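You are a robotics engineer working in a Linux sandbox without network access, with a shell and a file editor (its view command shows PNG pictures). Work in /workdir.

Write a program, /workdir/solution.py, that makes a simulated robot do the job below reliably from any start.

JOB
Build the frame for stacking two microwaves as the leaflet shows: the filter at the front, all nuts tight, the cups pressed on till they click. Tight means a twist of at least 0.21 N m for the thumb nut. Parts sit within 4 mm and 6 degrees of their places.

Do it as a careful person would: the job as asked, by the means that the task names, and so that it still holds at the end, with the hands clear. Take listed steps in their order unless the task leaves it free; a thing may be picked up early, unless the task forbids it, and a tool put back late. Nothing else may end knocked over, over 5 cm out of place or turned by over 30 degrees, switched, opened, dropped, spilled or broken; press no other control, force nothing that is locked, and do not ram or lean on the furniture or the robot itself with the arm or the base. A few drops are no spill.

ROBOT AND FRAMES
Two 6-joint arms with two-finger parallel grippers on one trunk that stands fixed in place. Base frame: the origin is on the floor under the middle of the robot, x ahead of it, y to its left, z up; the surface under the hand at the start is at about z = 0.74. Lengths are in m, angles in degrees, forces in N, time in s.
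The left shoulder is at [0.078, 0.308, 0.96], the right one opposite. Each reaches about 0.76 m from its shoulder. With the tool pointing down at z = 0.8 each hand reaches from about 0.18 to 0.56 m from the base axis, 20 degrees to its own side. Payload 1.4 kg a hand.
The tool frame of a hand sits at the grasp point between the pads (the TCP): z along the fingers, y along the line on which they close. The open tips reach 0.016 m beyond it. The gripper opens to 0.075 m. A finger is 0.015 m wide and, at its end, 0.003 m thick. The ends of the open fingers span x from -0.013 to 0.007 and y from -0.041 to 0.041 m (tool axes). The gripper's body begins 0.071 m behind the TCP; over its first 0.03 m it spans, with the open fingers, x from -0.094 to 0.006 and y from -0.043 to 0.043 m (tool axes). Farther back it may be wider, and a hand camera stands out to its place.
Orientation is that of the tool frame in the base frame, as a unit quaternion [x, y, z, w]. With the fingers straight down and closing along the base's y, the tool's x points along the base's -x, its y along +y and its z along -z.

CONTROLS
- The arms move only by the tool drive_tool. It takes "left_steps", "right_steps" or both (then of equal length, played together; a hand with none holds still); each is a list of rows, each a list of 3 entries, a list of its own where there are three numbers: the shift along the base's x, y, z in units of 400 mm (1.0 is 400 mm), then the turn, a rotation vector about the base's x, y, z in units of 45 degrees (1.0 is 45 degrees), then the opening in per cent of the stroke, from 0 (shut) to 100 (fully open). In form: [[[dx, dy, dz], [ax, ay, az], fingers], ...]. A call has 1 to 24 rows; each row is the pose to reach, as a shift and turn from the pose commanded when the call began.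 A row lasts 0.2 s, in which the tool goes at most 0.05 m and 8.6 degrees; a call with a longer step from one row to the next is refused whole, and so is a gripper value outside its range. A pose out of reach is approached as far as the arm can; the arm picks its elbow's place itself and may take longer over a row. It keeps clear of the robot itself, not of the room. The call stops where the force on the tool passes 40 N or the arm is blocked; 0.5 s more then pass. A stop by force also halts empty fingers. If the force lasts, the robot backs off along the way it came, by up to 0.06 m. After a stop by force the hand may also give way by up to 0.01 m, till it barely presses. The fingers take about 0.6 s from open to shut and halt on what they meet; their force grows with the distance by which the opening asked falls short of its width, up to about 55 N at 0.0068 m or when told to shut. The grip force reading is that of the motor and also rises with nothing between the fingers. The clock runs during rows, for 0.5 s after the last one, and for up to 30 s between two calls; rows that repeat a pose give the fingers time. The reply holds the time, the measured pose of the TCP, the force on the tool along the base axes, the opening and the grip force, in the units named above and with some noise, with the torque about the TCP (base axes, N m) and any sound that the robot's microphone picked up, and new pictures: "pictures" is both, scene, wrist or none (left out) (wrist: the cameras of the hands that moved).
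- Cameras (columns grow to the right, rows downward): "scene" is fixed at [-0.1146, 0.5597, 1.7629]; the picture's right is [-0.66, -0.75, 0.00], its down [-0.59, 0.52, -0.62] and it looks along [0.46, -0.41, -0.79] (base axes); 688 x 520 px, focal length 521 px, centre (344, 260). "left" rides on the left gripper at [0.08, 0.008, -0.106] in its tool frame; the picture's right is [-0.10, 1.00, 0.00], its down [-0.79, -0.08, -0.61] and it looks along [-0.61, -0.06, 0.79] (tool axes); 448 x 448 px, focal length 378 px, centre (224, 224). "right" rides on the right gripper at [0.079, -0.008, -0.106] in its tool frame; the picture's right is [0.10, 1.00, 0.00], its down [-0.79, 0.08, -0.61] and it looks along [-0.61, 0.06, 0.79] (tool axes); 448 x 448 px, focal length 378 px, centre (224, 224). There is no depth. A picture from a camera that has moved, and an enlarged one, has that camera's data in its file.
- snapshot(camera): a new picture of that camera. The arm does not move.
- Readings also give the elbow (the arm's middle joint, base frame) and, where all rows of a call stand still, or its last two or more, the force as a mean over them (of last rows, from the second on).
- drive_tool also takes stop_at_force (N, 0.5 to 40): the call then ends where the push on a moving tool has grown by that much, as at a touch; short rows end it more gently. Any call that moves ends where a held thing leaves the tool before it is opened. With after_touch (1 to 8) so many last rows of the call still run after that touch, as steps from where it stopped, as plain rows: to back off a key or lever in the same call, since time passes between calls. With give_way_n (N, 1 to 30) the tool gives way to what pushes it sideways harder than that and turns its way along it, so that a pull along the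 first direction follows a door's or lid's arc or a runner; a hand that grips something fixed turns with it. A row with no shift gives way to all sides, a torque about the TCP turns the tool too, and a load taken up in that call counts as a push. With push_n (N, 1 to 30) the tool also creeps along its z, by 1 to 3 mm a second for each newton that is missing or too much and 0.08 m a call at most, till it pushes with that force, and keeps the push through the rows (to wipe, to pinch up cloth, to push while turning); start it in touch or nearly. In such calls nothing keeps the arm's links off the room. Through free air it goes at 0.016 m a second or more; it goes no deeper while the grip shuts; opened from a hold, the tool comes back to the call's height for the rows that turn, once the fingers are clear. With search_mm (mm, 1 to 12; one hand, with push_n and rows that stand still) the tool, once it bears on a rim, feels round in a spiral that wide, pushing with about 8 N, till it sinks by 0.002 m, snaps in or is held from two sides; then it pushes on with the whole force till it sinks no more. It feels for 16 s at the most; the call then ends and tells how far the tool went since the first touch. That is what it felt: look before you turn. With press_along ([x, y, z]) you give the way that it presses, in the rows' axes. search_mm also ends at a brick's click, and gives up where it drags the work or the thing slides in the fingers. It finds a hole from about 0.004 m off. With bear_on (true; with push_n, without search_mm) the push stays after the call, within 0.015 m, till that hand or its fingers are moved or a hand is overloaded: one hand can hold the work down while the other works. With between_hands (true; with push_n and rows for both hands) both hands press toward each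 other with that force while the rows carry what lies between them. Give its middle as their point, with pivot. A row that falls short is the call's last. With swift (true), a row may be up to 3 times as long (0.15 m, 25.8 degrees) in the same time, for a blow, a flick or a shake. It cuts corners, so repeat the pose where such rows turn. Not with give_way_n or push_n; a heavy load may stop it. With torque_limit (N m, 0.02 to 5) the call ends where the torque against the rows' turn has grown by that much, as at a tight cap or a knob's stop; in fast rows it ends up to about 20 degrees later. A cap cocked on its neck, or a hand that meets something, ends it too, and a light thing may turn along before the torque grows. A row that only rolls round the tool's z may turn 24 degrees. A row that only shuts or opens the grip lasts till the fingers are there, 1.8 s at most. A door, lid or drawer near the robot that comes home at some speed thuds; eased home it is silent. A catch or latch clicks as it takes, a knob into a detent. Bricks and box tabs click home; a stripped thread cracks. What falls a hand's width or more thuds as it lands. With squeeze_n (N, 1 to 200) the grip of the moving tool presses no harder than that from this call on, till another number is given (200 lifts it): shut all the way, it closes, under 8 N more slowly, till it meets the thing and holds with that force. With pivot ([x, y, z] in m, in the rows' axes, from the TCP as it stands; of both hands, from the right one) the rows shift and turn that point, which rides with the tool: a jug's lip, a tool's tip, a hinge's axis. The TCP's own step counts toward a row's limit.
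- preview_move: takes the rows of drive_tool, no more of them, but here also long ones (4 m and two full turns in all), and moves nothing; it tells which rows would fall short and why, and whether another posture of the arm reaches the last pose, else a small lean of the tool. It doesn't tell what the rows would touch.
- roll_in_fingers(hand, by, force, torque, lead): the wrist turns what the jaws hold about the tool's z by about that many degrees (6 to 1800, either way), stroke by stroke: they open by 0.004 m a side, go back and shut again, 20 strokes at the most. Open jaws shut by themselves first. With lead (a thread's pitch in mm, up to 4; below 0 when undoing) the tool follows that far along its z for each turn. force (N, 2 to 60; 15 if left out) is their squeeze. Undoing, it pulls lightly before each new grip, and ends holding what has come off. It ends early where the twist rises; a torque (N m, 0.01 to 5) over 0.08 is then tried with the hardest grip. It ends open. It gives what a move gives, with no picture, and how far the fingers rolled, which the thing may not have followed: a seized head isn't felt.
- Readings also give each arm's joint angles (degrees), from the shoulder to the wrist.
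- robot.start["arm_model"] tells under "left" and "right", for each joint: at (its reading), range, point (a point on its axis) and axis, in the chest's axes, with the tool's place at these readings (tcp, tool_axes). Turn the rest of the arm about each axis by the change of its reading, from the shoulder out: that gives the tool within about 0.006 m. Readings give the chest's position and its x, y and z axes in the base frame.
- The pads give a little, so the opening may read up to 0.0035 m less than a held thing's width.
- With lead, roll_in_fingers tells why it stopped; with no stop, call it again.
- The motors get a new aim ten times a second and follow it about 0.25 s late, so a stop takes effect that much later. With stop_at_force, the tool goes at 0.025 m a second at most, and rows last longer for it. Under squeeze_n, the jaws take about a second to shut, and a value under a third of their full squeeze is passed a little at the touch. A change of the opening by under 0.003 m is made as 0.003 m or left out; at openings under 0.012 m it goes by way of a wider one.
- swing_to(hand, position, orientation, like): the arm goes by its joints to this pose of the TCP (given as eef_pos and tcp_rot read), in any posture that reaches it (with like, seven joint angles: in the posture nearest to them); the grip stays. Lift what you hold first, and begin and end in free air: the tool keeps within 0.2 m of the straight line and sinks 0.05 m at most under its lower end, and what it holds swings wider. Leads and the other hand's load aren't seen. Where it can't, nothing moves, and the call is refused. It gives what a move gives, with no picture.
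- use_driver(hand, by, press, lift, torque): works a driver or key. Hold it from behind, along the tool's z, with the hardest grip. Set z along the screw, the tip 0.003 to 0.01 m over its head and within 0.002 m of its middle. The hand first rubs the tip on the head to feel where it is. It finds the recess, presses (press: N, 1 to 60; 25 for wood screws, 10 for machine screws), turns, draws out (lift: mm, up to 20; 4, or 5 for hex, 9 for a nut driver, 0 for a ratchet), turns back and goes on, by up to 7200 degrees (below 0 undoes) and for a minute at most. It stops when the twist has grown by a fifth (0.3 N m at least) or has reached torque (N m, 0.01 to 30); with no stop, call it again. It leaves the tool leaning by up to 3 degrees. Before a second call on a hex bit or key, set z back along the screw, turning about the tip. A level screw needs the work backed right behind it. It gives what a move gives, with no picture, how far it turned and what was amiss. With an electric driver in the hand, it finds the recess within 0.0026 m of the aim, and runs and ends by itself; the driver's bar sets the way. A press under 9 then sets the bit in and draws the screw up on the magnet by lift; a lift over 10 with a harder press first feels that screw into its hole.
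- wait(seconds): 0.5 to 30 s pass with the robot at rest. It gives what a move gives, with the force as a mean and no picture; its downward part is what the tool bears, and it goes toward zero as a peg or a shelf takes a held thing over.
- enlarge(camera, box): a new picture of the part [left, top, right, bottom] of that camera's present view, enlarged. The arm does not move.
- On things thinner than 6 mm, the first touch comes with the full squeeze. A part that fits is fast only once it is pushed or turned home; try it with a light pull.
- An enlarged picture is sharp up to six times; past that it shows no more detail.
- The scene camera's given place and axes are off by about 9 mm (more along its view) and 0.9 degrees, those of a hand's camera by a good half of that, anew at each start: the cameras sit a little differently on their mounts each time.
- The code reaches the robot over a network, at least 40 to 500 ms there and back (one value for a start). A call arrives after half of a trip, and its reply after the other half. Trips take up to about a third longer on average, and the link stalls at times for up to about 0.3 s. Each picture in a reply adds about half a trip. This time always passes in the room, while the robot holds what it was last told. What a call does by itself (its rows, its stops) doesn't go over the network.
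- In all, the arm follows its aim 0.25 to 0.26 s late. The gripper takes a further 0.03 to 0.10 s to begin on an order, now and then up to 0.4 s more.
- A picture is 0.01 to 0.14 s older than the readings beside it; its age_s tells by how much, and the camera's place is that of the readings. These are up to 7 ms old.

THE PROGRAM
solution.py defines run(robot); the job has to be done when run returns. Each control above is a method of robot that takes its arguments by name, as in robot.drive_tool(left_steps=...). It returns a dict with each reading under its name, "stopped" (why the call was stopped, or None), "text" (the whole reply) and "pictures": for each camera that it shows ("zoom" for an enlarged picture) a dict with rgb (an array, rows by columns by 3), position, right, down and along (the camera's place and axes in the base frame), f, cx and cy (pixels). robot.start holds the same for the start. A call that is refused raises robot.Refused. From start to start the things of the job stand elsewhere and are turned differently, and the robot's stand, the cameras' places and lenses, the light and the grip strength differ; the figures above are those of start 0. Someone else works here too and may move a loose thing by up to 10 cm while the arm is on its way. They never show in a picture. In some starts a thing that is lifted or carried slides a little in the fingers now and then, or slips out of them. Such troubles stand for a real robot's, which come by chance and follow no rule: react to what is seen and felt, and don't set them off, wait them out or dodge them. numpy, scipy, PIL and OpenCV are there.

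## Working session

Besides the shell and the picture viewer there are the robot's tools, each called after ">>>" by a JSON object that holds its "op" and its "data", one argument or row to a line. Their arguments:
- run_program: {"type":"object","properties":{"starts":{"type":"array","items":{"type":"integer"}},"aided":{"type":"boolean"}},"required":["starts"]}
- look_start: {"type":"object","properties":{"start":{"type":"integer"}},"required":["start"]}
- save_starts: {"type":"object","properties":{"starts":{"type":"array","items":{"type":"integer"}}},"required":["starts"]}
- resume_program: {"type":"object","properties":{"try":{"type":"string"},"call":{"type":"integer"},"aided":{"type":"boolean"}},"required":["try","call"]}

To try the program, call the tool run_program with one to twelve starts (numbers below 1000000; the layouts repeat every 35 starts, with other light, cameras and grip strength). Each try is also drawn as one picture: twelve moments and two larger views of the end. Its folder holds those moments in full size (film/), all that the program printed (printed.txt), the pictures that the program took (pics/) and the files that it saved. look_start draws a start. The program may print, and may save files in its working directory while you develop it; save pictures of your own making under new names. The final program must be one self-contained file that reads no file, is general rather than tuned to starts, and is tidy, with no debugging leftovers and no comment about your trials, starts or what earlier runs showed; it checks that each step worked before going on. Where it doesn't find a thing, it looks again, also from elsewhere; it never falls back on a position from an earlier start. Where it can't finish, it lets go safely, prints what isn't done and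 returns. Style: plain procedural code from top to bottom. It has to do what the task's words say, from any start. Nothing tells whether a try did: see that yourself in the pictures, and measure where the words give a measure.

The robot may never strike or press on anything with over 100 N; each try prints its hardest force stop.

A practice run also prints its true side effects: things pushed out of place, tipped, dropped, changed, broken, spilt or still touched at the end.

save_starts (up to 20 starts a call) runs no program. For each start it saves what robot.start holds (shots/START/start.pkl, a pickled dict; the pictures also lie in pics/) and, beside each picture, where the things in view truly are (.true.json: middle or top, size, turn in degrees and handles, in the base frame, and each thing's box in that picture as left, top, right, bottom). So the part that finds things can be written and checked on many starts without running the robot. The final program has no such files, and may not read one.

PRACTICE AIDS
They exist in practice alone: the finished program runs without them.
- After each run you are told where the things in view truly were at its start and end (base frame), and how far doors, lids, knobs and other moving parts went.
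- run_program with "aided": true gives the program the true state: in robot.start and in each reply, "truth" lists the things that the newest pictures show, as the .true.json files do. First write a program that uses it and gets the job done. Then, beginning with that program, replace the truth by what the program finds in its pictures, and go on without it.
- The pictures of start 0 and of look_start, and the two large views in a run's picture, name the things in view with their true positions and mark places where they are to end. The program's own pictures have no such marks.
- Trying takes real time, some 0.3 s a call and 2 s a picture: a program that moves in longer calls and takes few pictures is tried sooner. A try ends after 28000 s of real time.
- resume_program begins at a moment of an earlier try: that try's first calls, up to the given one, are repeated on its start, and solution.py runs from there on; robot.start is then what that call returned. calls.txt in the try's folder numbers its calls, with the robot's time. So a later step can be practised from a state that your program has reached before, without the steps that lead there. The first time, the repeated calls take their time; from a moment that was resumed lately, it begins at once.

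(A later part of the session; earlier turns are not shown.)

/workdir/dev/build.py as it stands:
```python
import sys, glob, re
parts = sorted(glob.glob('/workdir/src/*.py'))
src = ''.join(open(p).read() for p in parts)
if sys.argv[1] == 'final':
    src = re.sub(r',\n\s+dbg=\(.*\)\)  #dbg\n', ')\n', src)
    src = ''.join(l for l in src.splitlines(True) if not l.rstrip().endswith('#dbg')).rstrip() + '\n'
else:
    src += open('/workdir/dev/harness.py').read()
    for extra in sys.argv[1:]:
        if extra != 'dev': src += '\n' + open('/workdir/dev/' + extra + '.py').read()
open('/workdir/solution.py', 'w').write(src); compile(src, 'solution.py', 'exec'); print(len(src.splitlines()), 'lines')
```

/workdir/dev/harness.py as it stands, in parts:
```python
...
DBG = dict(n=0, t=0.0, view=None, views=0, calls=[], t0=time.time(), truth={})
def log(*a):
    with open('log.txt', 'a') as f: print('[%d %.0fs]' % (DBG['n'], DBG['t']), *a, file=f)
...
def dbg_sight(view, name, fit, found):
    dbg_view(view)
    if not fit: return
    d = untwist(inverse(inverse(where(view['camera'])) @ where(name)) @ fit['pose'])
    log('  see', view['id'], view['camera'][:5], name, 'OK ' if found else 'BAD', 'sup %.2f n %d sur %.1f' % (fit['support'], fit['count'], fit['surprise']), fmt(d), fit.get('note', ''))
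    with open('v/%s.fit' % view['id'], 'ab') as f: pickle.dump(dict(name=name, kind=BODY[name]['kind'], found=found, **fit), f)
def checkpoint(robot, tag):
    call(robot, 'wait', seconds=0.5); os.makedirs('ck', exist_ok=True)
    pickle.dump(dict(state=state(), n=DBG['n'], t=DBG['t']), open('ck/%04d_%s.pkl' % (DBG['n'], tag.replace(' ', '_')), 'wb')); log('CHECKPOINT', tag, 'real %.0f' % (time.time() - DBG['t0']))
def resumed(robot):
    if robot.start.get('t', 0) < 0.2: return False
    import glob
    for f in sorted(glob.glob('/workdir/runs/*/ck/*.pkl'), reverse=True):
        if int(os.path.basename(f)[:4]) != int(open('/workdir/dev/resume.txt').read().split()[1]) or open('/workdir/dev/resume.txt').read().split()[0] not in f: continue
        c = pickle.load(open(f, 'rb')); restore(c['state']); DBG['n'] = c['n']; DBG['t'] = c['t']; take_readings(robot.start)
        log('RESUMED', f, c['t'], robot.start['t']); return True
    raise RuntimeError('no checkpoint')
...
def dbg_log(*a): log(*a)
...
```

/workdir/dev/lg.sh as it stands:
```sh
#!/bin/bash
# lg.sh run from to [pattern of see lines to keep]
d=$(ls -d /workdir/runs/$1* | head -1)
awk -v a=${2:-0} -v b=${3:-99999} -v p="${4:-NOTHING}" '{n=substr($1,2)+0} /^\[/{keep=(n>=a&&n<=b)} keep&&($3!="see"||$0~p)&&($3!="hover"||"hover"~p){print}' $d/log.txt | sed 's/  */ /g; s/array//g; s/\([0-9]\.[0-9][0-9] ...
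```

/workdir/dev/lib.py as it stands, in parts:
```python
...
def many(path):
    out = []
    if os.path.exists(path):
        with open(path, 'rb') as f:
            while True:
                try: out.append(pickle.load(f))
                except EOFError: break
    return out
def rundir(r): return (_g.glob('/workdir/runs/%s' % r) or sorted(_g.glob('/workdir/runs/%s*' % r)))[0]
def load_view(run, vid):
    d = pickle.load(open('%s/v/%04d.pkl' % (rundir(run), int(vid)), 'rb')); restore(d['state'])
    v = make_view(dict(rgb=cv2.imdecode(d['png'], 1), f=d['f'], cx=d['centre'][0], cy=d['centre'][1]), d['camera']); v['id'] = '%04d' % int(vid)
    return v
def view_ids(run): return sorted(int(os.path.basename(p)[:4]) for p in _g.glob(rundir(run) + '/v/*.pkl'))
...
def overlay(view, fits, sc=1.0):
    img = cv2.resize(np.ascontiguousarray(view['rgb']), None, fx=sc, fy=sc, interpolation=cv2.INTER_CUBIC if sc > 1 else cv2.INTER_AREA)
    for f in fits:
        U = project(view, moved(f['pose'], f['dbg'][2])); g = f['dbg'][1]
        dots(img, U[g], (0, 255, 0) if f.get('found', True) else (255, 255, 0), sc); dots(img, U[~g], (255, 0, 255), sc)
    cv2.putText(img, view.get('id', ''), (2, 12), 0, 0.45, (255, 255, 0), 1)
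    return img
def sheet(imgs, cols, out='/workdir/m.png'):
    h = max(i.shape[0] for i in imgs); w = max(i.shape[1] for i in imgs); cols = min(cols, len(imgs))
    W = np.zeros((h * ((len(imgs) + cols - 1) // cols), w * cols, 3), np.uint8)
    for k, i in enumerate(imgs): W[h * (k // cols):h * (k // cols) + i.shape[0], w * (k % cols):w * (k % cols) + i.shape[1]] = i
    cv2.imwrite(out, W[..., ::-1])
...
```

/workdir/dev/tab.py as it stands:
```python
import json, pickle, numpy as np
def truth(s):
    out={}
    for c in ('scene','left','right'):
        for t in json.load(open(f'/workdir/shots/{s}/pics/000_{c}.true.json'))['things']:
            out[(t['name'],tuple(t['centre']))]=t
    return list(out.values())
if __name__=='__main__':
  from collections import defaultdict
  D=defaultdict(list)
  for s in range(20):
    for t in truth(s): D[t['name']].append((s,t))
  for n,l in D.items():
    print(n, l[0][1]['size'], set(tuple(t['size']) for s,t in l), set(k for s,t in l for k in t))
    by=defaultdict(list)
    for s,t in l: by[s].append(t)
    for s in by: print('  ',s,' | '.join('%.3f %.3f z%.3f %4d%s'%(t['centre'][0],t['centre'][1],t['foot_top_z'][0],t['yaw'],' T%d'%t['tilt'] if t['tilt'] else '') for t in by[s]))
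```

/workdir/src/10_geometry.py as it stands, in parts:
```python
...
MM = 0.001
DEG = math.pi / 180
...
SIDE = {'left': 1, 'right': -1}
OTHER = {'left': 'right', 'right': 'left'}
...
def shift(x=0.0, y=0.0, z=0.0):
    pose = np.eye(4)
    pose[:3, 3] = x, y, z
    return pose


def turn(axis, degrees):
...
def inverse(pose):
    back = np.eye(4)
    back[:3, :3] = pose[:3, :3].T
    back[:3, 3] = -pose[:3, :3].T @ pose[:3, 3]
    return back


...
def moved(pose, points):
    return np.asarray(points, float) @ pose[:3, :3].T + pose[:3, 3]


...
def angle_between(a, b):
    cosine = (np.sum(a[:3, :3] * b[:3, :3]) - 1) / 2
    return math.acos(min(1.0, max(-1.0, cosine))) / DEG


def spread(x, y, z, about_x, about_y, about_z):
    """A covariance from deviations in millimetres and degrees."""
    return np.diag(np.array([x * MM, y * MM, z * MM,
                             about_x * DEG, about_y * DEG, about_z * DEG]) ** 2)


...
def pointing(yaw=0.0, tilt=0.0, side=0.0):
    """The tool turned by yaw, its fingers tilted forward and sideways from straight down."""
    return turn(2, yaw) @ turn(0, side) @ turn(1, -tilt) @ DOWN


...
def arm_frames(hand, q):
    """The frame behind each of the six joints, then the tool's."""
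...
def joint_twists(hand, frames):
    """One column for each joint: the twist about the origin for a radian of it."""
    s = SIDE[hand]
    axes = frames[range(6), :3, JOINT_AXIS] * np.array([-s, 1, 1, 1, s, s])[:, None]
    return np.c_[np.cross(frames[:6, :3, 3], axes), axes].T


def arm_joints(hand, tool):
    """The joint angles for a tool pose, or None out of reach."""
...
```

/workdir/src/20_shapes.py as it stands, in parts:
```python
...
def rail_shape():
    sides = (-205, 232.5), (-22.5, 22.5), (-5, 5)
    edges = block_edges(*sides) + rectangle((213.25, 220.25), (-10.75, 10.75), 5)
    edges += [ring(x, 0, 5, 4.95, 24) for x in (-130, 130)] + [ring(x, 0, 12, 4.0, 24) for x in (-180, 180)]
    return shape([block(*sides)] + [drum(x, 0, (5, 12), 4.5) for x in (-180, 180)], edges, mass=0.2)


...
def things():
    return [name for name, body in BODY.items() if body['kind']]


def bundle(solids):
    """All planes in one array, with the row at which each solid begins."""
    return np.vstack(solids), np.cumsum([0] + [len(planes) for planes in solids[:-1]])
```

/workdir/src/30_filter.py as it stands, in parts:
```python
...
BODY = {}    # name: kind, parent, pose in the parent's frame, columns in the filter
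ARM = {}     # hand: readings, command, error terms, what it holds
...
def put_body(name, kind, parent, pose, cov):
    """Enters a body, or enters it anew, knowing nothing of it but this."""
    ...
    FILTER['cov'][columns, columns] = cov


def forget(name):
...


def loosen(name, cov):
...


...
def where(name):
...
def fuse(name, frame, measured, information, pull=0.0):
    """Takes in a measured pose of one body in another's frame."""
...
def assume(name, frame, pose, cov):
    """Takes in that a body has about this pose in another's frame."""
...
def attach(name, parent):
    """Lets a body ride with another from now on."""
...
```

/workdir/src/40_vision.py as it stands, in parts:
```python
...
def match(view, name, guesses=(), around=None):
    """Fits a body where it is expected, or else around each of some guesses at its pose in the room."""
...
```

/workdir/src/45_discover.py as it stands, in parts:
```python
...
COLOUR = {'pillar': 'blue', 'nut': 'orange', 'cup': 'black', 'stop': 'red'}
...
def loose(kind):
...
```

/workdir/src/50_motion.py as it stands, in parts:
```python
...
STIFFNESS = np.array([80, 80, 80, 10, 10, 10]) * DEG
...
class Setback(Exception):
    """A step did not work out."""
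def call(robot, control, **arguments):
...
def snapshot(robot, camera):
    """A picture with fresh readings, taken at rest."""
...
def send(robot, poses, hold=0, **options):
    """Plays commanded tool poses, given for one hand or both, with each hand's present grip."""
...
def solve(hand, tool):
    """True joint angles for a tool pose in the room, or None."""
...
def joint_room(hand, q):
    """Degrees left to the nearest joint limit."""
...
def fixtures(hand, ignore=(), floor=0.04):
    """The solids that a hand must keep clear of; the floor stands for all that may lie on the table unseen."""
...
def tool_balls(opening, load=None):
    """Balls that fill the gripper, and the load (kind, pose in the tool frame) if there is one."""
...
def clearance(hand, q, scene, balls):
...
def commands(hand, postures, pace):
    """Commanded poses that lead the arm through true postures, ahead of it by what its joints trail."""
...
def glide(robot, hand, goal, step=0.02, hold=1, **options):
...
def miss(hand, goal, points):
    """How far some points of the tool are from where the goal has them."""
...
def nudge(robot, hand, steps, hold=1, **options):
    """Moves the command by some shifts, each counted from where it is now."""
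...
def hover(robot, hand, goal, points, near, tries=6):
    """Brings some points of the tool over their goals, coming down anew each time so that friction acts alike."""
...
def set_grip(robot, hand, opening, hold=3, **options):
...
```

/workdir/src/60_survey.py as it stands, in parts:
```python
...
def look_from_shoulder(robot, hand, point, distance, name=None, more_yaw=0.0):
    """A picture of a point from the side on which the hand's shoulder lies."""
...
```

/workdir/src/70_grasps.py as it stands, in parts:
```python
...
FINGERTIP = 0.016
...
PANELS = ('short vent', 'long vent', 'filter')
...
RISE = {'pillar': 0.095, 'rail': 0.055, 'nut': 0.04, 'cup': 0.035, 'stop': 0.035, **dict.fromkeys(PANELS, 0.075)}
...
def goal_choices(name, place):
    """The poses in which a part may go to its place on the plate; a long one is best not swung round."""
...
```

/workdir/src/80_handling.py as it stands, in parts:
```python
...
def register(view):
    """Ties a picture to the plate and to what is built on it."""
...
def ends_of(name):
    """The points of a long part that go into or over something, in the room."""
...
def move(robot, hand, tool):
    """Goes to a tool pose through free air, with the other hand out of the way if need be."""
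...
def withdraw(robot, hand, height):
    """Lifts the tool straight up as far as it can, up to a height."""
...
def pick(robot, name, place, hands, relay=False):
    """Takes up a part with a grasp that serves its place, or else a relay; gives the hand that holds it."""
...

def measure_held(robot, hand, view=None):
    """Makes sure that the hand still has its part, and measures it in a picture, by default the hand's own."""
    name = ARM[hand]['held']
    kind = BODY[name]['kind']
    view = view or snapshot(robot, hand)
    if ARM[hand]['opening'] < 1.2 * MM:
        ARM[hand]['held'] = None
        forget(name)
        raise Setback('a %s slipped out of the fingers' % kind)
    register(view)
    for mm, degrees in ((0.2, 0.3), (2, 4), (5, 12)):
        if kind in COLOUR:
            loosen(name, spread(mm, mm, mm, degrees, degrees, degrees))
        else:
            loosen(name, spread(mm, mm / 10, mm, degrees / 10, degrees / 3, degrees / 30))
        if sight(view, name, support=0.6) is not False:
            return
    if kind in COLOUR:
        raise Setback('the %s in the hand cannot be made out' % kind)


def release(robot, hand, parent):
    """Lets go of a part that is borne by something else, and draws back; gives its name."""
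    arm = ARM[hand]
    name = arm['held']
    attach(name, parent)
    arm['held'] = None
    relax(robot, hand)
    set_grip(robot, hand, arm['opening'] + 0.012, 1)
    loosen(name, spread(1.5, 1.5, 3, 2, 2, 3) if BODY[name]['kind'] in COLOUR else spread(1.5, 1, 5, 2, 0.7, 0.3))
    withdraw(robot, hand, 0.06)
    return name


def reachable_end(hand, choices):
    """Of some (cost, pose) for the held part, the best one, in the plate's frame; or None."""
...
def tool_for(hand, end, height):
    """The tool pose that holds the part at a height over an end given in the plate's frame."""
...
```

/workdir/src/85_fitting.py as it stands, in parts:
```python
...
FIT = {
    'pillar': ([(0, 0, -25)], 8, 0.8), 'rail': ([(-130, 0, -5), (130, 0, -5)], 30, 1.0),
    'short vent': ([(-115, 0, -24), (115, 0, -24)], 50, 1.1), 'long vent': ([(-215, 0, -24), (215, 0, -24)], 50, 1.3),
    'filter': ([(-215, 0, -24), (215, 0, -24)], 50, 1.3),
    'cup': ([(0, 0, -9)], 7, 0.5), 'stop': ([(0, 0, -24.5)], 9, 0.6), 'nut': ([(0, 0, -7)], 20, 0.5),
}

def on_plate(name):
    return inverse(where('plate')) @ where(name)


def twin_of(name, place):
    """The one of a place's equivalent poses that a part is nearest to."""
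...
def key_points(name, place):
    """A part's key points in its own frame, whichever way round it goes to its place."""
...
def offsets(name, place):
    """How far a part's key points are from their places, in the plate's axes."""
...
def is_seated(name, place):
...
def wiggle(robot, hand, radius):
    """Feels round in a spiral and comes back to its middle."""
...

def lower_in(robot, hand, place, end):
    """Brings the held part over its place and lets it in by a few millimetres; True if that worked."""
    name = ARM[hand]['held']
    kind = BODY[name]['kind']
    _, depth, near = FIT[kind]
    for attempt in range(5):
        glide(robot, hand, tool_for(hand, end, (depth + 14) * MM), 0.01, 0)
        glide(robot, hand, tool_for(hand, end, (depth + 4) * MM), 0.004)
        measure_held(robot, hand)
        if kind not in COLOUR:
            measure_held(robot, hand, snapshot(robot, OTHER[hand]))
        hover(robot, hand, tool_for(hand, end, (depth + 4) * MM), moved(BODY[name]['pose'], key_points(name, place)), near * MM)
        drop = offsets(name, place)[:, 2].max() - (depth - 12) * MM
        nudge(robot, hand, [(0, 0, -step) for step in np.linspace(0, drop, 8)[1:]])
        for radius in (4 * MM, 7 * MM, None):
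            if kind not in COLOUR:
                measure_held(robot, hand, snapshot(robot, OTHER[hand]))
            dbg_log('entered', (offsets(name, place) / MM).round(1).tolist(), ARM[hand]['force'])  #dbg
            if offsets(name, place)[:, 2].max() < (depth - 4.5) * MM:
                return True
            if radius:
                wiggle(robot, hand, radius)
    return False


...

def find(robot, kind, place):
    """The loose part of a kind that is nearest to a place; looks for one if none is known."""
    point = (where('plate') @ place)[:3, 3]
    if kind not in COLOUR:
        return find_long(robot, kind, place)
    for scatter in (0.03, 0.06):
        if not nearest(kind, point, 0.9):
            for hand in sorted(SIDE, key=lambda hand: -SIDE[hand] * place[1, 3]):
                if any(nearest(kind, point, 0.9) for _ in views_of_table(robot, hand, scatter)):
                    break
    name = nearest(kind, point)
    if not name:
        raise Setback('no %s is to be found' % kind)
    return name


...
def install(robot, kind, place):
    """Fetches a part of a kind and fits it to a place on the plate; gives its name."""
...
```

```bash
cd /workdir; python3 - <<'EOF'
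p='src/20_shapes.py'; s=open(p).read()
s=s.replace("for x in (-180, 180)], edges, mass=0.2)","for x in (-180, 180)], edges, mass=0.45)")
open(p,'w').write(s)

p='src/80_handling.py'; s=open(p).read()
a=s.index('def measure_held'); b=s.index('def release')
s=s[:a]+'''def edge_on(view, name, fit):
    """What is left of a panel's fit when it is seen from above: only the plane through the eye and its top edge."""
    top, along = np.array([0, 0, 0.024]), np.array([1.0, 0, 0])
    ray = (inverse(fit['pose'])[:3, 3] - top) * (0, 1, 1)
    across = np.cross(along, ray)
    free = np.array([[*along, 0, 0, 0], [*ray, 0, 0, 0], [*np.cross(top, along), *along], [*np.cross(top, across), *across]])
    blur = np.linalg.inv(np.eye(6) + fit['information'] @ free.T @ free * 10)
    return dict(fit, information=blur @ fit['information'], pull=blur @ fit['pull'], surprise=0.0)


def track(view, name, shifts):
    """Measures a body that may have shifted by one of some covariances, the least first; as sight does otherwise."""
    fits = []
    for rank, cov in enumerate(shifts):
        loosen(name, cov)
        fit = match(view, name)
        loosen(name, -cov)
        if fit and BODY[name]['kind'] in PANELS and view['camera'].split()[0] == BODY[name]['parent']:
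            fit = edge_on(view, name, fit)
        if fit and fit['surprise'] < 5:
            fits.append((fit['support'] - 0.002 * fit['surprise'] ** 2 - 0.05 * rank, rank, fit))
        if not fit or fits and max(fits)[0] > 0.9 - 0.05 * rank:
            break
    if not fits:
        dbg_sight(view, name, fit, False)  #dbg
        return fit and False
    _, rank, fit = max(fits)
    dbg_sight(view, name, dict(fit, note='rank %d' % rank), fit['support'] > 0.6)  #dbg
    if fit['support'] > 0.6:
        loosen(name, shifts[rank])
        fuse(name, view['camera'], fit['pose'], fit['information'], fit['pull'])
    return bool(fit['support'] > 0.6)


def measure_held(robot, hand, view=None):
    """Makes sure that the hand still has its part, and measures it in a picture, by default the hand's own."""
    name = ARM[hand]['held']
    kind = BODY[name]['kind']
    view = view or snapshot(robot, hand)
    if ARM[hand]['opening'] < 1.2 * MM:
        ARM[hand]['held'] = None
        forget(name)
        raise Setback('a %s slipped out of the fingers' % kind)
    register(view)
    scale = np.array([1, 1, 1, 2, 2, 2] if kind in COLOUR else [1, 0.1, 1, 0.2, 0.7, 0.05])
    if track(view, name, [spread(*scale * mm) for mm in (0.2, 2, 6)]) is False and kind in COLOUR:
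        raise Setback('the %s in the hand cannot be made out' % kind)


'''+s[b:]
open(p,'w').write(s)

p='src/85_fitting.py'; s=open(p).read()
a=s.index('def lower_in'); b=s.index('def find(')
s=s[:a]+'''def as_built(kind, place):
    """A place, but for a panel moved to where the grooves of its two pillars really are."""
    if kind not in PANELS:
        return place
    grooves = []
    for end in moved(place, np.array(FIT[kind][0]) * MM):
        stud = shift(*np.sign(end[:2]) * (0.13, 0.23), 0.028)
        pillar = min((name for name in things() if BODY[name]['kind'] == 'pillar'),
                     key=lambda name: np.linalg.norm((on_plate(name) - stud)[:3, 3]))
        grooves.append(moved(inverse(place) @ on_plate(pillar) @ inverse(twin_of(pillar, stud)), (*end[:2], 0.053)))
    x, y, _ = grooves[1] - grooves[0]
    return place @ shift(*np.mean(grooves, axis=0)[:2]) @ turn(2, math.atan2(y, x) / DEG)


def heights(robot, hand, place):
    """How high the held part's key points are over their places; a long part is looked at by the other hand."""
    name = ARM[hand]['held']
    if BODY[name]['kind'] not in COLOUR:
        measure_held(robot, hand, snapshot(robot, OTHER[hand]))
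    dbg_log('at', (offsets(name, place) / MM).round(1).tolist(), ARM[hand]['force'])  #dbg
    return offsets(name, place)[:, 2]


def bring_over(robot, hand, place, end, bias):
    """Brings the held part to just above where it meets its place, off it by some bias in the plate's frame."""
    name = ARM[hand]['held']
    kind = BODY[name]['kind']
    _, depth, near = FIT[kind]
    glide(robot, hand, tool_for(hand, end, (depth + 20) * MM), 0.01, 0)
    glide(robot, hand, tool_for(hand, end, (depth + 11) * MM), 0.004)
    measure_held(robot, hand)
    heights(robot, hand, place)
    aim = shift(*bias) @ as_built(kind, place) @ inverse(place) @ end
    hover(robot, hand, tool_for(hand, aim, (depth + 3) * MM), moved(BODY[name]['pose'], key_points(name, place)), near * MM)


def sink(robot, hand, depth):
    nudge(robot, hand, [(0, 0, -step) for step in np.linspace(0, depth, 6)[1:]])


def lower_in(robot, hand, place, end):
    """Lets the held part into its place by a few millimetres, trying round it if need be; True if that worked."""
    name = ARM[hand]['held']
    depth = FIT[BODY[name]['kind']][1] * MM
    lean = 0.0
    for x, y in TRIALS:
        bring_over(robot, hand, place, end, moved(place, (x + lean, y, 0)) - place[:3, 3])
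        sink(robot, hand, offsets(name, place)[:, 2].max() - depth + 7 * MM)
        levels = heights(robot, hand, place) - depth
        if -4.5 * MM < levels.max() < -MM:
            sink(robot, hand, 4 * MM)
            levels = heights(robot, hand, place) - depth
        if levels.max() < -4 * MM:
            return True
        if BODY[name]['kind'] in PANELS:
            lean = float(np.clip(lean + np.clip((levels[0] - levels[-1]) / 4, -MM, MM), -2 * MM, 2 * MM))
    return False


def check_seat(view, name, place):
    """Measures a part that has been let go; if it is not in its place, it counts as loose."""
    register(view)
    found = track(view, name, [spread(0.1, 0.1, 0.1, 0.1, 0.1, 0.1), spread(2, 2, 8, 3, 2, 2)])
    dbg_log('SEATED?', name, found, (offsets(name, place) / MM).round(1).tolist(), angle_between(on_plate(name), twin_of(name, place)))  #dbg
    if not (found and is_seated(name, place)):
        attach(name, None)
        raise Setback('a %s does not sit in its place' % BODY[name]['kind'])
    assume(name, 'plate', twin_of(name, place), spread(1, 1, 0.3, 1, 0.3, 3))


def fit_small(robot, hand, place, end):
    name = ARM[hand]['held']
    kind = BODY[name]['kind']
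    move(robot, hand, tool_for(hand, end, RISE[kind]))
    measure_held(robot, hand)
    if not lower_in(robot, hand, place, end):
        withdraw(robot, hand, RISE[kind])
        raise Setback('a %s does not go in' % kind)
    sink(robot, hand, offsets(name, place)[0, 2] + 3 * MM)
    release(robot, hand, 'plate')
    check_seat(snapshot(robot, hand), name, place)
    return name


def watch_ends(robot, hand):
    """Lets the other hand measure both ends of a held long part; it stays to watch the nearer one."""
    name, observer = ARM[hand]['held'], OTHER[hand]
    shoulder = np.array([0.06, 0.3 * SIDE[observer], 0.96])
    for point in sorted(ends_of(name), key=lambda point: -np.linalg.norm(point - shoulder)):
        view = look_from_shoulder(robot, observer, point * 0.8 + where(name)[:3, 3] * 0.2 - (0, 0, 0.02), 0.27, name)
        if view:
            measure_held(robot, hand, view)


def fit_long(robot, hand, place, end):
    name = ARM[hand]['held']
    kind = BODY[name]['kind']
    depth = FIT[kind][1] * MM
    move(robot, hand, tool_for(hand, end, RISE[kind]))
    measure_held(robot, hand)
    watch_ends(robot, hand)
    if not lower_in(robot, hand, place, end):
        withdraw(robot, hand, RISE[kind] - depth)
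        raise Setback('a %s does not go in' % kind)
    lean = math.acos(min(1.0, abs(end[2, 2])))
    height = max(0.0, depth - 6 * MM - 1.5 * MM / max(lean, 1e-3))
    glide(robot, hand, tool_for(hand, end, height - 3 * MM), 0.004)
    for radius in (6 * MM, 10 * MM, 14 * MM):
        if height or heights(robot, hand, place).max() < 2.5 * MM:
            break
        wiggle(robot, hand, radius)
    release(robot, hand, 'plate')
    put_body(name, kind, 'plate', twin_of(name, place), spread(1.2, 0.7, 1, 0.7, 0.2, 0.2))
    for pillar in things():
        if BODY[pillar]['kind'] == 'pillar':
            loosen(pillar, spread(0.4, 0.4, 0, 0, 0, 1))
    check_seat(snapshot(robot, OTHER[hand]), name, place)
    return name


'''+s[b:]
s=s.replace('''

def on_plate(name):''','''# Where a part is tried in turn, off its place along its own axes.
TRIALS = np.array([(0, 0), (0, 0), (0, 1), (0, -1), (1, 0), (-1, 0), (0.7, 1.5), (-0.7, -1.5), (-1, 1), (1, -1)]) * MM


def on_plate(name):''',1)
open(p,'w').write(s)
EOF
cat > dev/e14.py <<'EOF'
def run(robot):
    resumed(robot); DBG['max_setbacks'] = 1
    try:
        for y in (0.23, -0.23):
            install(robot, 'rail', shift(0, y, 0.058)); checkpoint(robot, 'rail')
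        place = shift(-0.13, 0.23, 0.07025)
        hand = pick(robot, find(robot, 'nut', place), place, ['left'])
        checkpoint(robot, 'nutheld')
    except Exception:
        log(traceback.format_exc())
EOF
echo "024_start0 476" > dev/resume.txt; python3 dev/build.py e14
```

```text
1963 lines
```

>>> {"op": "resume_program", "data": {
  "try": "024_start0",
  "call": 476
}}

```text
start 0: the program ran to its end; ended at 872 s after 110 calls; force stops 0; side effects: stack nut2 is still touched; picture: runs/025_start0/film.png
truly, at the start (base frame, m): stacking plate middle [0.495, 0.01, 0.781], turned -89.0 degrees; air filter middle [0.263, 0.022, 0.772], turned -94.0 degrees; short vent panel middle [0.488, 0.4, 0.772], turned 0.0 degrees; top rail middle [0.497, 0.325, 0.768], turned -90.0 degrees; rear stop middle [0.444, 0.512, 0.772], turned -13.0 degrees; corner pillar middle [0.485, 0.642, 0.765], turned 26.0 degrees; corner pillar middle [0.642, 0.497, 0.765], turned -77.0 degrees; long vent panel middle [0.706, -0.015, 0.772], turned -93.0 degrees; short vent panel middle [0.506, -0.382, 0.772], turned -2.0 degrees; top rail middle [0.518, -0.307, 0.768], turned -92.0 degrees; rear stop middle [0.259, -0.616, 0.764], turned -58.0 degrees; corner pillar middle [0.284, -0.382, 0.765], turned 95.0 degrees; corner pillar middle [0.461, -0.655, 0.765], turned 165.0 degrees; thumb nut middle [0.318, 0.565, 0.755], turned -48.0 degrees; foot cup middle [0.502, 0.556, 0.757], turned -90.0 degrees; thumb nut middle [0.394, 0.549, 0.755], turned 10.0 degrees
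truly, at the end (base frame, m): stacking plate middle [0.495, 0.01, 0.781], turned -89.0 degrees; air filter middle [0.365, 0.007, 0.768], turned -89.0 degrees; short vent panel middle [0.491, 0.241, 0.768], turned 1.0 degrees; top rail middle [0.503, 0.24, 0.802], turned -88.0 degrees; rear stop middle [0.444, 0.512, 0.772], turned -13.0 degrees; long vent panel middle [0.626, 0.014, 0.768], turned -89.0 degrees; short vent panel middle [0.502, -0.22, 0.768], turned 1.0 degrees; top rail middle [0.514, -0.219, 0.802], turned -89.0 degrees; rear stop middle [0.259, -0.616, 0.764], turned -58.0 degrees; corner pillar middle [0.631, -0.216, 0.769], turned -178.0 degrees; corner pillar middle [0.371, -0.223, 0.769], turned -180.0 degrees; thumb nut middle [0.318, 0.565, 0.755], turned -48.0 degrees; foot cup middle [0.502, 0.556, 0.757], turned -90.0 degrees; thumb nut middle [0.393, 0.548, 0.813], turned 11.0 degrees; foot cup middle [0.502, 0.486, 0.757], turned -90.0 degrees; thumb nut middle [0.292, -0.533, 0.755], turned -89.0 degrees
```

```bash
cd /workdir; dev/lg.sh 025 477 9999 "hover|nut" | head -70; python3 - <<'EOF'
exec(open('/workdir/dev/lib.py').read())
ids=view_ids('025')[-2:]
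sheet([overlay(load_view('025',i),[f for f in many('%s/v/%04d.fit'%(rundir('025'),i)) if f['kind']=='nut'][-1:] if k else [],1.3) for k,i in enumerate(ids)],2)
EOF
```

```text
[483 730s] grasp rail 1 1 0.3 ('left', 'steep 7', 45, ([13., 0., 7.]), ([-3., 49., 84., 41., 90., -3.]))
[487 733s] grasp rail 1 1 0.3 ('left', 'steep 7', 45, ([13., 0., 7.]), ([-3., 49., 84., 41., 90., -3.]))
[489 737s] hover [[-0.9, -0.5, -0.5]] 0.38
[490 738s] closed rail 1 44.9 of 45.0 55.5 (1.34 -0.21 0.55 | -0.49 0.21 -0.00)
[491 740s] lifted [-10.17 -0.14 -22.93] [-3.85 -1.37 -5.26] [ 0.4 0.4 -6.9]
[508 760s] at [[-0.6, -2.3, 41.0], [-0.6, -2.7, 40.8]] [ 0.1 0.2 -4.1]
[508 760s] hover [[-0.5, -2.3, 8.0], [-0.5, -2.7, 7.8]] 0.24
[509 763s] hover [[-0.2, -0.1, 1.9], [-0.2, -0.5, 2.2]] 0.17
[512 766s] at [[-0.4, 0.3, 22.5], [-0.4, 0.1, 22.5]] [-0.1 -0.3 -3.8]
[515 769s] at [[0.9, -1.0, -0.1], [0.9, -0.2, -0.1]] [ 2.2 -0.4 -0.1]
[520 775s] SEATED? rail 1 True [[0.9, -1.0, 0.0], [0.9, 0.6, -0.5]] 0.76
[521 777s] CHECKPOINT rail real 596
[528 787s] grasp rail 2 1 0.4 ('right', 'steep 7', 45, ([13., 0., 7.]), ([-0., 53., 76., 45., 91., 2.]))
[532 791s] grasp rail 2 1 0.4 ('right', 'steep 8', 45, ([13., 0., 7.]), ([-0., 53., 76., 44., 90., 2.]))
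[534 794s] hover [[-0.2, 0.1, 0.4]] 0.25
[535 796s] closed rail 2 44.9 of 45.0 54.2 (1.47 -0.47 0.90 | 0.09 0.08 0.02)
[536 798s] lifted [-10.27 -1.22 -26.41 ] [-5.12 -0.59 -8.21] [ 0.1 0.8 -6.4]
[553 816s] at [[-1.1, -0.1, 40.7], [-1.1, -0.2, 40.7]] [-0.3 0.3 -3.9]
[553 816s] hover [[-1.1, -0.2, 7.7], [-1.1, -0.2, 7.7]] 0.05
[554 819s] hover [[0.9, -0.2, 1.0], [1.0, -0.8, 0.4]] 0.19
[555 822s] hover [[-0.4, -0.3, -0.3], [-0.4, -0.9, -1.9]] 0.39
[556 825s] hover [[-0.2, -0.7, -1.3], [-0.2, -1.2, -2.4]] 0.28
[557 828s] hover [[-0.7, -0.3, -1.3], [-0.7, -0.8, -2.9]] 0.38
[558 831s] hover [[-1.6, -0.4, -2.4], [-1.6, -0.9, -4.6]] 0.49
[562 836s] at [[0.5, -0.6, 25.2], [0.5, -1.4, 25.8]] [ 1.1 -0.2 -4.2]
[565 839s] at [[0.1, -0.4, 22.0], [0.1, -1.2, 22.8]] [ 1.5 -0.2 -3.7]
[568 843s] at [[-0.8, -0.7, -0.2], [-0.8, -0.9, -0.4]] [ 0.7 1. -1.7]
[573 849s] SEATED? rail 2 True [[-0.7, -0.9, -0.4], [-0.7, -0.7, -0.5]] 0.39
[574 850s] CHECKPOINT rail real 706
[574 850s] grasp nut 4 24 0.9 ('left', 'steep 7', 28, ([ 0., -0., 14.]), ([-35., 44., 93., 43., 84., -85.]))
[579 861s] see 0579 left nut 4 OK sup 0.89 n 81 sur 0.8 (-0.80 1.43 2.23 | 1.72 -1.53 -3.58) new ['1.05', '0.96', '0.87'] share 1.00 seen 1.00 beside 
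[579 861s] see 0579 left nut 5 BAD sup 1.00 n 18 sur 1.9 (-2.07 -1.75 4.77 | -10.82 6.05 -1.03) new ['0.80', '0.77', '0.74'] share 1.00 seen 0.12 besi
[579 861s] grasp nut 4 24 0.7 ('left', 'steep 1', 29, ([ 0., 0., 14.]), ([-32., 46., 92., 43., 91., -74.]))
[581 866s] hover [[-0.1, -1.4, 0.3]] 0.11
[582 868s] closed nut 4 29.0 of 28.6 17.0 (-0.56 -0.71 0.63 | -0.35 0.28 0.55)
[583 870s] lifted [-4.02 -0.87 -8.74] [-0.28 -2.16 -2.55] [-0.1 -0.3 -2. ]
[585 871s] see 0585 left nut 4 OK sup 0.95 n 78 sur 0.3 (-0.68 0.36 0.15 | -0.91 -0.76 0.95) rank 0
[586 872s] CHECKPOINT nutheld real 730
```

View /workdir/m.png

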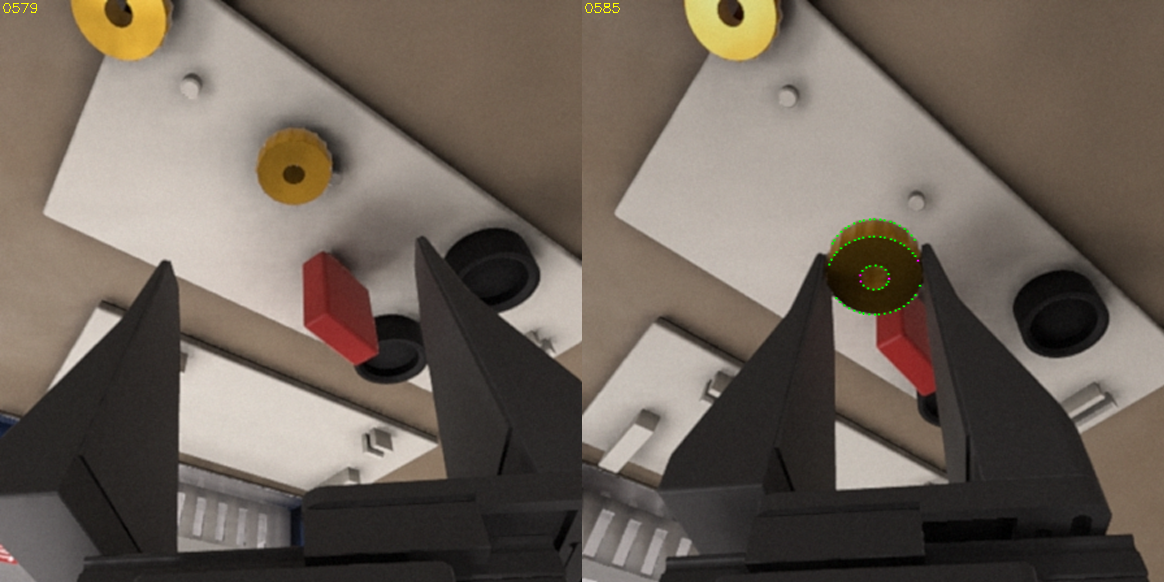

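```bash
cd /workdir; cat > dev/e15.py <<'EOF'
def run(robot):
    resumed(robot)
    try:
        hand = 'left'; name = ARM[hand]['held']; place = shift(-0.13, 0.23, 0.07075)
        end = reachable_end(hand, goal_choices(name, place))
        move(robot, hand, tool_for(hand, end, RISE['nut'])); measure_held(robot, hand)
        bring_over(robot, hand, place, end, (0, 0, 0))
        for d in (6, 4, 4, 4):
            sink(robot, hand, d * MM); heights(robot, hand, place)
        measure_held(robot, hand); heights(robot, hand, place)
        checkpoint(robot, 'nuton')
        attach(name, 'plate'); ARM[hand]['held'] = None
        for by in (180, 360, 720, 1800, 1800, 1800):
            r = call(robot, 'roll_in_fingers', hand=hand, by=by, force=12, lead=1.25)
            log('rolled', by, ARM[hand]['q'], ARM[hand]['read'][:3, 3], ARM[hand]['opening'], ARM[hand]['force'], r['left_wrist_torque'])
            view = snapshot(robot, hand); register(view)
            track(view, name, [spread(0.5, 0.5, 2, 2, 2, 1), spread(2, 2, 8, 5, 5, 1)])
            log('nut', (offsets(name, place) / MM).round(1), angle_between(on_plate(name), twin_of(name, place)))
            if 'twist' in r['text'] or 'tight' in r['text']: break
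        checkpoint(robot, 'rolled')
    except Exception:
        log(traceback.format_exc())
EOF
echo "025_start0 586" > dev/resume.txt; python3 dev/build.py e15
```

```text
1975 lines
```

>>> {"op": "resume_program", "data": {
  "try": "025_start0",
  "call": 586
}}

```text
start 0: the program ran to its end; ended at 1289 s after 39 calls; force stops 0; side effects: none; picture: runs/026_start0/film.png
truly, at the start (base frame, m): stacking plate middle [0.495, 0.01, 0.781], turned -89.0 degrees; air filter middle [0.263, 0.022, 0.772], turned -94.0 degrees; short vent panel middle [0.488, 0.4, 0.772], turned 0.0 degrees; top rail middle [0.497, 0.325, 0.768], turned -90.0 degrees; rear stop middle [0.444, 0.512, 0.772], turned -13.0 degrees; corner pillar middle [0.485, 0.642, 0.765], turned 26.0 degrees; corner pillar middle [0.642, 0.497, 0.765], turned -77.0 degrees; long vent panel middle [0.706, -0.015, 0.772], turned -93.0 degrees; short vent panel middle [0.506, -0.382, 0.772], turned -2.0 degrees; top rail middle [0.518, -0.307, 0.768], turned -92.0 degrees; rear stop middle [0.259, -0.616, 0.764], turned -58.0 degrees; corner pillar middle [0.284, -0.382, 0.765], turned 95.0 degrees; corner pillar middle [0.461, -0.655, 0.765], turned 165.0 degrees; thumb nut middle [0.318, 0.565, 0.755], turned -48.0 degrees; foot cup middle [0.502, 0.556, 0.757], turned -90.0 degrees; thumb nut middle [0.394, 0.549, 0.755], turned 10.0 degrees
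truly, at the end (base frame, m): stacking plate middle [0.495, 0.01, 0.781], turned -89.0 degrees; air filter middle [0.365, 0.007, 0.768], turned -89.0 degrees; top rail middle [0.504, 0.241, 0.802], turned -89.0 degrees; rear stop middle [0.444, 0.512, 0.772], turned -13.0 degrees; corner pillar middle [0.359, 0.237, 0.769], turned 1.0 degrees; corner pillar middle [0.62, 0.244, 0.769], turned -88.0 degrees; long vent panel middle [0.626, 0.014, 0.768], turned -89.0 degrees; short vent panel middle [0.502, -0.22, 0.768], turned 1.0 degrees; top rail middle [0.514, -0.219, 0.802], turned -89.0 degrees; rear stop middle [0.259, -0.616, 0.764], turned -58.0 degrees; corner pillar middle [0.631, -0.216, 0.769], turned -178.0 degrees; corner pillar middle [0.371, -0.223, 0.769], turned -180.0 degrees; thumb nut middle [0.318, 0.565, 0.755], turned -48.0 degrees; foot cup middle [0.502, 0.556, 0.757], turned -90.0 degrees; thumb nut middle [0.359, 0.237, 0.818], turned -18.0 degrees; foot cup middle [0.502, 0.486, 0.757], turned -90.0 degrees
```

```bash
cd /workdir; grep -v "see.*\(pillar\|plate\|vent\|rail\|filter\)" runs/026_start0/log.txt | sed 's/  */ /g' | cut -c1-330
```

```text
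[586 872s] RESUMED /workdir/runs/025_start0/ck/0586_nutheld.pkl 872.5 872.5
[589 876s] see 0589 left nut 4 OK sup 0.87 n 78 sur 0.7 (-0.08 0.17 0.15 | 0.39 0.03 0.60) rank 0
[593 880s] see 0593 left nut 4 OK sup 0.88 n 76 sur 0.3 (-0.05 0.02 0.07 | -0.14 0.04 0.11) rank 0
[593 880s] at [[-1.0, 1.5, 29.5]] [-0.3 0. 0.6]
[593 880s] hover [[-1.0, 1.4, 6.5]] 0.27
[594 883s] hover [[-0.0, -0.8, 1.8]] 0.26
[595 886s] hover [[1.0, -1.0, 1.1]] 0.26
[596 889s] hover [[-0.3, -0.5, 0.6]] 0.29
[597 892s] hover [[0.6, -0.7, -0.1]] 0.25
[598 894s] hover [[-1.5, -0.0, -0.6]] 0.29
[600 899s] at [[0.8, 0.3, 18.0]] [0.4 0. 0.2]
[601 901s] at [[-0.2, 0.6, 14.2]] [ 0.9 -0.7 1.2]
[602 902s] at [[0.0, 0.2, 9.7]] [ 0.4 -0.1 0.3]
[603 905s] at [[0.3, 0.0, 6.9]] [0.5 0.1 3.5]
[605 906s] see 0605 left nut 4 OK sup 0.92 n 79 sur 1.0 (0.02 0.13 -0.01 | 0.30 -0.33 -0.30) rank 0
[605 906s] at [[0.2, 0.1, 7.0]] [0.4 0.3 3.4]
[606 907s] CHECKPOINT nuton real 222
[607 935s] REPLY roll_in_fingers None ['fingers rolled: 180.0', 'strokes: 2']
[607 935s] rolled 180 [ 19.4 16.3 122.7 39.4 87.5 -86.5] [0.3592 0.2333 0.826 ] 0.0747 [ 0.9 -1.1 0.7] [-0.04, 0.0, 0.02]
[609 936s] see 0609 left nut 4 OK sup 0.86 n 102 sur 3.0 (0.09 0.04 -0.74 | -0.09 0.13 0.25) 
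[609 936s] see 0609 left nut 4 OK sup 0.86 n 105 sur 0.3 (0.05 0.12 -0.03 | -0.05 -0.03 0.26) rank 0
[609 936s] nut [[0.3 0.2 6.3]] 0.27649032632423426
[610 1014s] REPLY roll_in_fingers None ['fingers rolled: 27.0', 'strokes: 3']
[610 1014s] rolled 360 [ 20.2 13.3 127.9 37.8 89.7 -117.2] [0.3601 0.2303 0.824 ] 0.0745 [-1.1 -0.2 1.5] [0.04, 0.02, 0.05]
[612 1015s] see 0612 left nut 4 OK sup 0.89 n 106 sur 1.1 (0.14 0.27 0.43 | -0.06 -0.27 0.51) 
[612 1015s] see 0612 left nut 4 OK sup 0.88 n 106 sur 0.8 (-0.00 -0.01 0.00 | -0.20 -0.23 -1.16) rank 0
[612 1015s] nut [[0.5 0.5 6.7]] 0.9331771602202859
[613 1081s] REPLY roll_in_fingers None ['fingers rolled: 2.0', 'strokes: 2']
[613 1081s] rolled 720 [ 20.9 15.3 125.1 38.2 89. -101.9] [0.3612 0.2281 0.8233] 0.075 [ 0.4 -0.1 0.6] [0.01, 0.07, 0.01]
[615 1082s] see 0615 left nut 4 OK sup 0.91 n 107 sur 1.7 (0.28 -0.04 0.58 | 0.17 -0.00 0.31) 
[615 1082s] see 0615 left nut 4 OK sup 0.90 n 108 sur 0.2 (0.05 -0.03 0.12 | -0.01 -0.08 0.20) rank 0
[615 1082s] nut [[0.7 0.6 7.4]] 0.7495976599900237
[616 1156s] REPLY roll_in_fingers None ['fingers rolled: 134.0', 'strokes: 3']
[616 1156s] rolled 1800 [ 21.3 14.7 126.5 40.1 90.9 -103.2] [0.3486 0.2364 0.8225] 0.0748 [-3.1 0.1 3.4] [0.09, 0.09, 0.05]
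[618 1157s] see 0618 left nut 4 OK sup 0.90 n 109 sur 4.7 (0.29 0.31 -0.53 | 0.19 -0.05 -1.00) 
[618 1157s] see 0618 left nut 4 OK sup 0.89 n 109 sur 0.8 (-0.05 0.00 -0.39 | 0.06 -0.00 -1.11) rank 0
[618 1157s] nut [[0.7 0.8 6.6]] 2.3843635271087478
[619 1221s] REPLY roll_in_fingers None ['fingers rolled: 46.0', 'strokes: 2']
[619 1221s] rolled 1800 [ 21.4 15.3 124.6 38.7 89.7 -101.5] [0.3619 0.2265 0.8253] 0.075 [0. 0.4 1. ] [0.04, -0.02, 0.05]
[621 1222s] see 0621 left nut 4 OK sup 0.91 n 106 sur 4.3 (-0.11 -0.45 0.40 | 0.10 -0.12 -0.66) 
[621 1222s] see 0621 left nut 4 OK sup 0.92 n 106 sur 0.4 (0.01 -0.11 0.20 | 0.07 -0.05 -0.51) rank 0
[621 1222s] nut [[0.7 0.5 7. ]] 3.514511636852456
[622 1286s] REPLY roll_in_fingers None ['fingers rolled: 6.0', 'strokes: 2']
[622 1286s] rolled 1800 [ 20.9 14. 127.1 41.3 91.5 -112. ] [0.3479 0.2383 0.8236] 0.0747 [-2.7 -0.7 6.8] [-0.08, -0.02, -0.03]
[624 1288s] see 0624 left nut 4 OK sup 0.90 n 109 sur 5.8 (0.67 -1.44 -0.15 | -0.52 -0.02 0.23) 
[624 1288s] see 0624 left nut 4 OK sup 0.91 n 110 sur 0.4 (0.04 -0.16 -0.04 | -0.31 0.11 0.34) rank 0
[624 1288s] nut [[ 0.6 -0.1 6.4]] 2.857159452813197
[625 1289s] CHECKPOINT rolled real 937
```

```bash
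cd /workdir; cat > src/87_nuts.py <<'EOF'
# ---------------------------------------------------------------- running a nut down

STROKE_STEP = 7.5


def on_nut(centre, yaw, tilt):
    """The tool pose that pinches the rim of an upright nut."""
    return shift(*centre) @ shift(z=2.5 * MM) @ pointing(yaw, tilt) @ shift(z=4.5 * MM - FINGERTIP)


def plan_strokes(hand, name, centre):
    """The tilt of the tool and the yaws of the longest clockwise stroke round a nut."""
    scene, balls = bundle(fixtures(hand, [name], 0.0)), tool_balls(0.052)
    facing = math.atan2(centre[1] - 0.3 * SIDE[hand], centre[0] - 0.06) / DEG
    best = (0, 0, [])
    for tilt in range(0, 46, 5):
        yaws = []
        for yaw in facing + np.arange(120, -121, -STROKE_STEP):
            low, high = (solve(hand, on_nut(centre + (0, 0, z), yaw, tilt)) for z in (0, 0.015))
            free = min(joint_room(hand, low), joint_room(hand, high)) > 5 and clearance(hand, low, scene, balls) > 0
            yaws = yaws + [yaw] if free else []
            spare = max(0, len(yaws) - 23)
            stroke = yaws[spare // 2:][:23]
            best = max(best, (len(stroke) + 0.01 * spare - abs(tilt - 15) / 8, tilt, stroke))
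    if len(best[2]) < 5:
        raise Setback('a nut is out of reach')
    return best[1:]


def twist_on(hand):
    """The clockwise twist with which a hand at rest bears on what it holds, from how far its joints trail."""
    arm = ARM[hand]
    trail = arm_joints(hand, arm['command']) - arm_joints(hand, arm['read'])
    twists = joint_twists(hand, arm_frames(hand, arm['q']))
    wrench = np.linalg.solve(twists.T, trail * STIFFNESS)
    return -(wrench[5] - np.cross(arm['read'][:3, 3], wrench[:3])[2])


EOF
cat > dev/e16.py <<'EOF'
def run(robot):
    resumed(robot)
    try:
        hand = 'left'; name = ARM[hand]['held']; place = shift(-0.13, 0.23, 0.07075)
        release(robot, hand, 'plate')
        seat = (where('plate') @ place)[:3, 3]
        tilt, yaws = plan_strokes(hand, name, seat); log('plan', tilt, yaws[0], yaws[-1])
        move(robot, hand, shift(z=0.03) @ on_nut(seat, yaws[0], tilt))
        set_grip(robot, hand, 0.05, 0)
        trim = np.zeros(3); height = 7 * MM
        glide(robot, hand, on_nut(seat + (0, 0, height), yaws[0], tilt), 0.005)
        for stroke in range(18):
            view = snapshot(robot, hand); register(view)
            track(view, name, [spread(0.3, 0.3, 1, 1, 1, 0), spread(1, 1, 4, 3, 3, 0)])
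            height = float(np.clip(offsets(name, place)[0, 2], 0, 8 * MM)); seat = (where('plate') @ place)[:3, 3]
            off = miss(hand, on_nut(seat + (0, 0, height), yaws[0], tilt), (0, 0, FINGERTIP))
            set_grip(robot, hand, 0, 0, squeeze_n=14)
            o = ARM[hand]['opening']
            r = send(robot, {hand: commands(hand, [solve(hand, on_nut(seat + (0, 0, height - 2 * MM), yaw, tilt)) for yaw in yaws[1:]], 1.0)}, 1)
            tw = twist_on(hand)
            log('stroke', stroke, 'nut', (offsets(name, place)[0] / MM).round(1), 'off', (off / MM).round(1), 'open %.1f %.1f sq %.1f' % (o / MM, ARM[hand]['opening'] / MM, ARM[hand]['squeeze']), 'T', r['left_wrist_torque'], 'tw %.2f' % tw, ARM[hand]['force'],
                (miss(hand, on_nut(seat + (0, 0, height), yaws[-1], tilt), (0, 0, FINGERTIP)) / MM).round(1))
            set_grip(robot, hand, 0.05, 0)
            if tw > 0.25: break
            trim -= 0.7 * off
            send(robot, {hand: commands(hand, [solve(hand, on_nut(seat + trim + (0, 0, height), yaw, tilt)) for yaw in yaws[-2::-1]], 1.0)}, 1)
        withdraw(robot, hand, 0.05)
        checkpoint(robot, 'tight')
    except Exception:
        log(traceback.format_exc())
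EOF
echo "026_start0 606" > dev/resume.txt; python3 dev/build.py e16
```

```text
2021 lines
```

>>> {"op": "resume_program", "data": {
  "try": "026_start0",
  "call": 606
}}

```text
start 0: the program ran to its end; ended at 962 s after 25 calls; force stops 0; side effects: none; picture: runs/027_start0/film.png
truly, at the start (base frame, m): stacking plate middle [0.495, 0.01, 0.781], turned -89.0 degrees; air filter middle [0.263, 0.022, 0.772], turned -94.0 degrees; short vent panel middle [0.488, 0.4, 0.772], turned 0.0 degrees; top rail middle [0.497, 0.325, 0.768], turned -90.0 degrees; rear stop middle [0.444, 0.512, 0.772], turned -13.0 degrees; corner pillar middle [0.485, 0.642, 0.765], turned 26.0 degrees; corner pillar middle [0.642, 0.497, 0.765], turned -77.0 degrees; long vent panel middle [0.706, -0.015, 0.772], turned -93.0 degrees; short vent panel middle [0.506, -0.382, 0.772], turned -2.0 degrees; top rail middle [0.518, -0.307, 0.768], turned -92.0 degrees; rear stop middle [0.259, -0.616, 0.764], turned -58.0 degrees; corner pillar middle [0.284, -0.382, 0.765], turned 95.0 degrees; corner pillar middle [0.461, -0.655, 0.765], turned 165.0 degrees; thumb nut middle [0.318, 0.565, 0.755], turned -48.0 degrees; foot cup middle [0.502, 0.556, 0.757], turned -90.0 degrees; thumb nut middle [0.394, 0.549, 0.755], turned 10.0 degrees
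truly, at the end (base frame, m): stacking plate middle [0.495, 0.01, 0.781], turned -89.0 degrees; air filter middle [0.365, 0.007, 0.768], turned -89.0 degrees; short vent panel middle [0.491, 0.241, 0.768], turned 1.0 degrees; top rail middle [0.503, 0.24, 0.802], turned -88.0 degrees; rear stop middle [0.444, 0.512, 0.772], turned -13.0 degrees; corner pillar middle [0.359, 0.237, 0.769], turned 1.0 degrees; corner pillar middle [0.62, 0.244, 0.769], turned -88.0 degrees; long vent panel middle [0.626, 0.014, 0.768], turned -89.0 degrees; short vent panel middle [0.502, -0.22, 0.768], turned 1.0 degrees; top rail middle [0.513, -0.219, 0.802], turned -89.0 degrees; rear stop middle [0.259, -0.616, 0.764], turned -58.0 degrees; corner pillar middle [0.631, -0.216, 0.769], turned -178.0 degrees; corner pillar middle [0.371, -0.223, 0.769], turned -180.0 degrees; thumb nut middle [0.318, 0.565, 0.755], turned -48.0 degrees; foot cup middle [0.502, 0.556, 0.757], turned -90.0 degrees; thumb nut middle [0.359, 0.237, 0.817], turned -119.0 degrees
```

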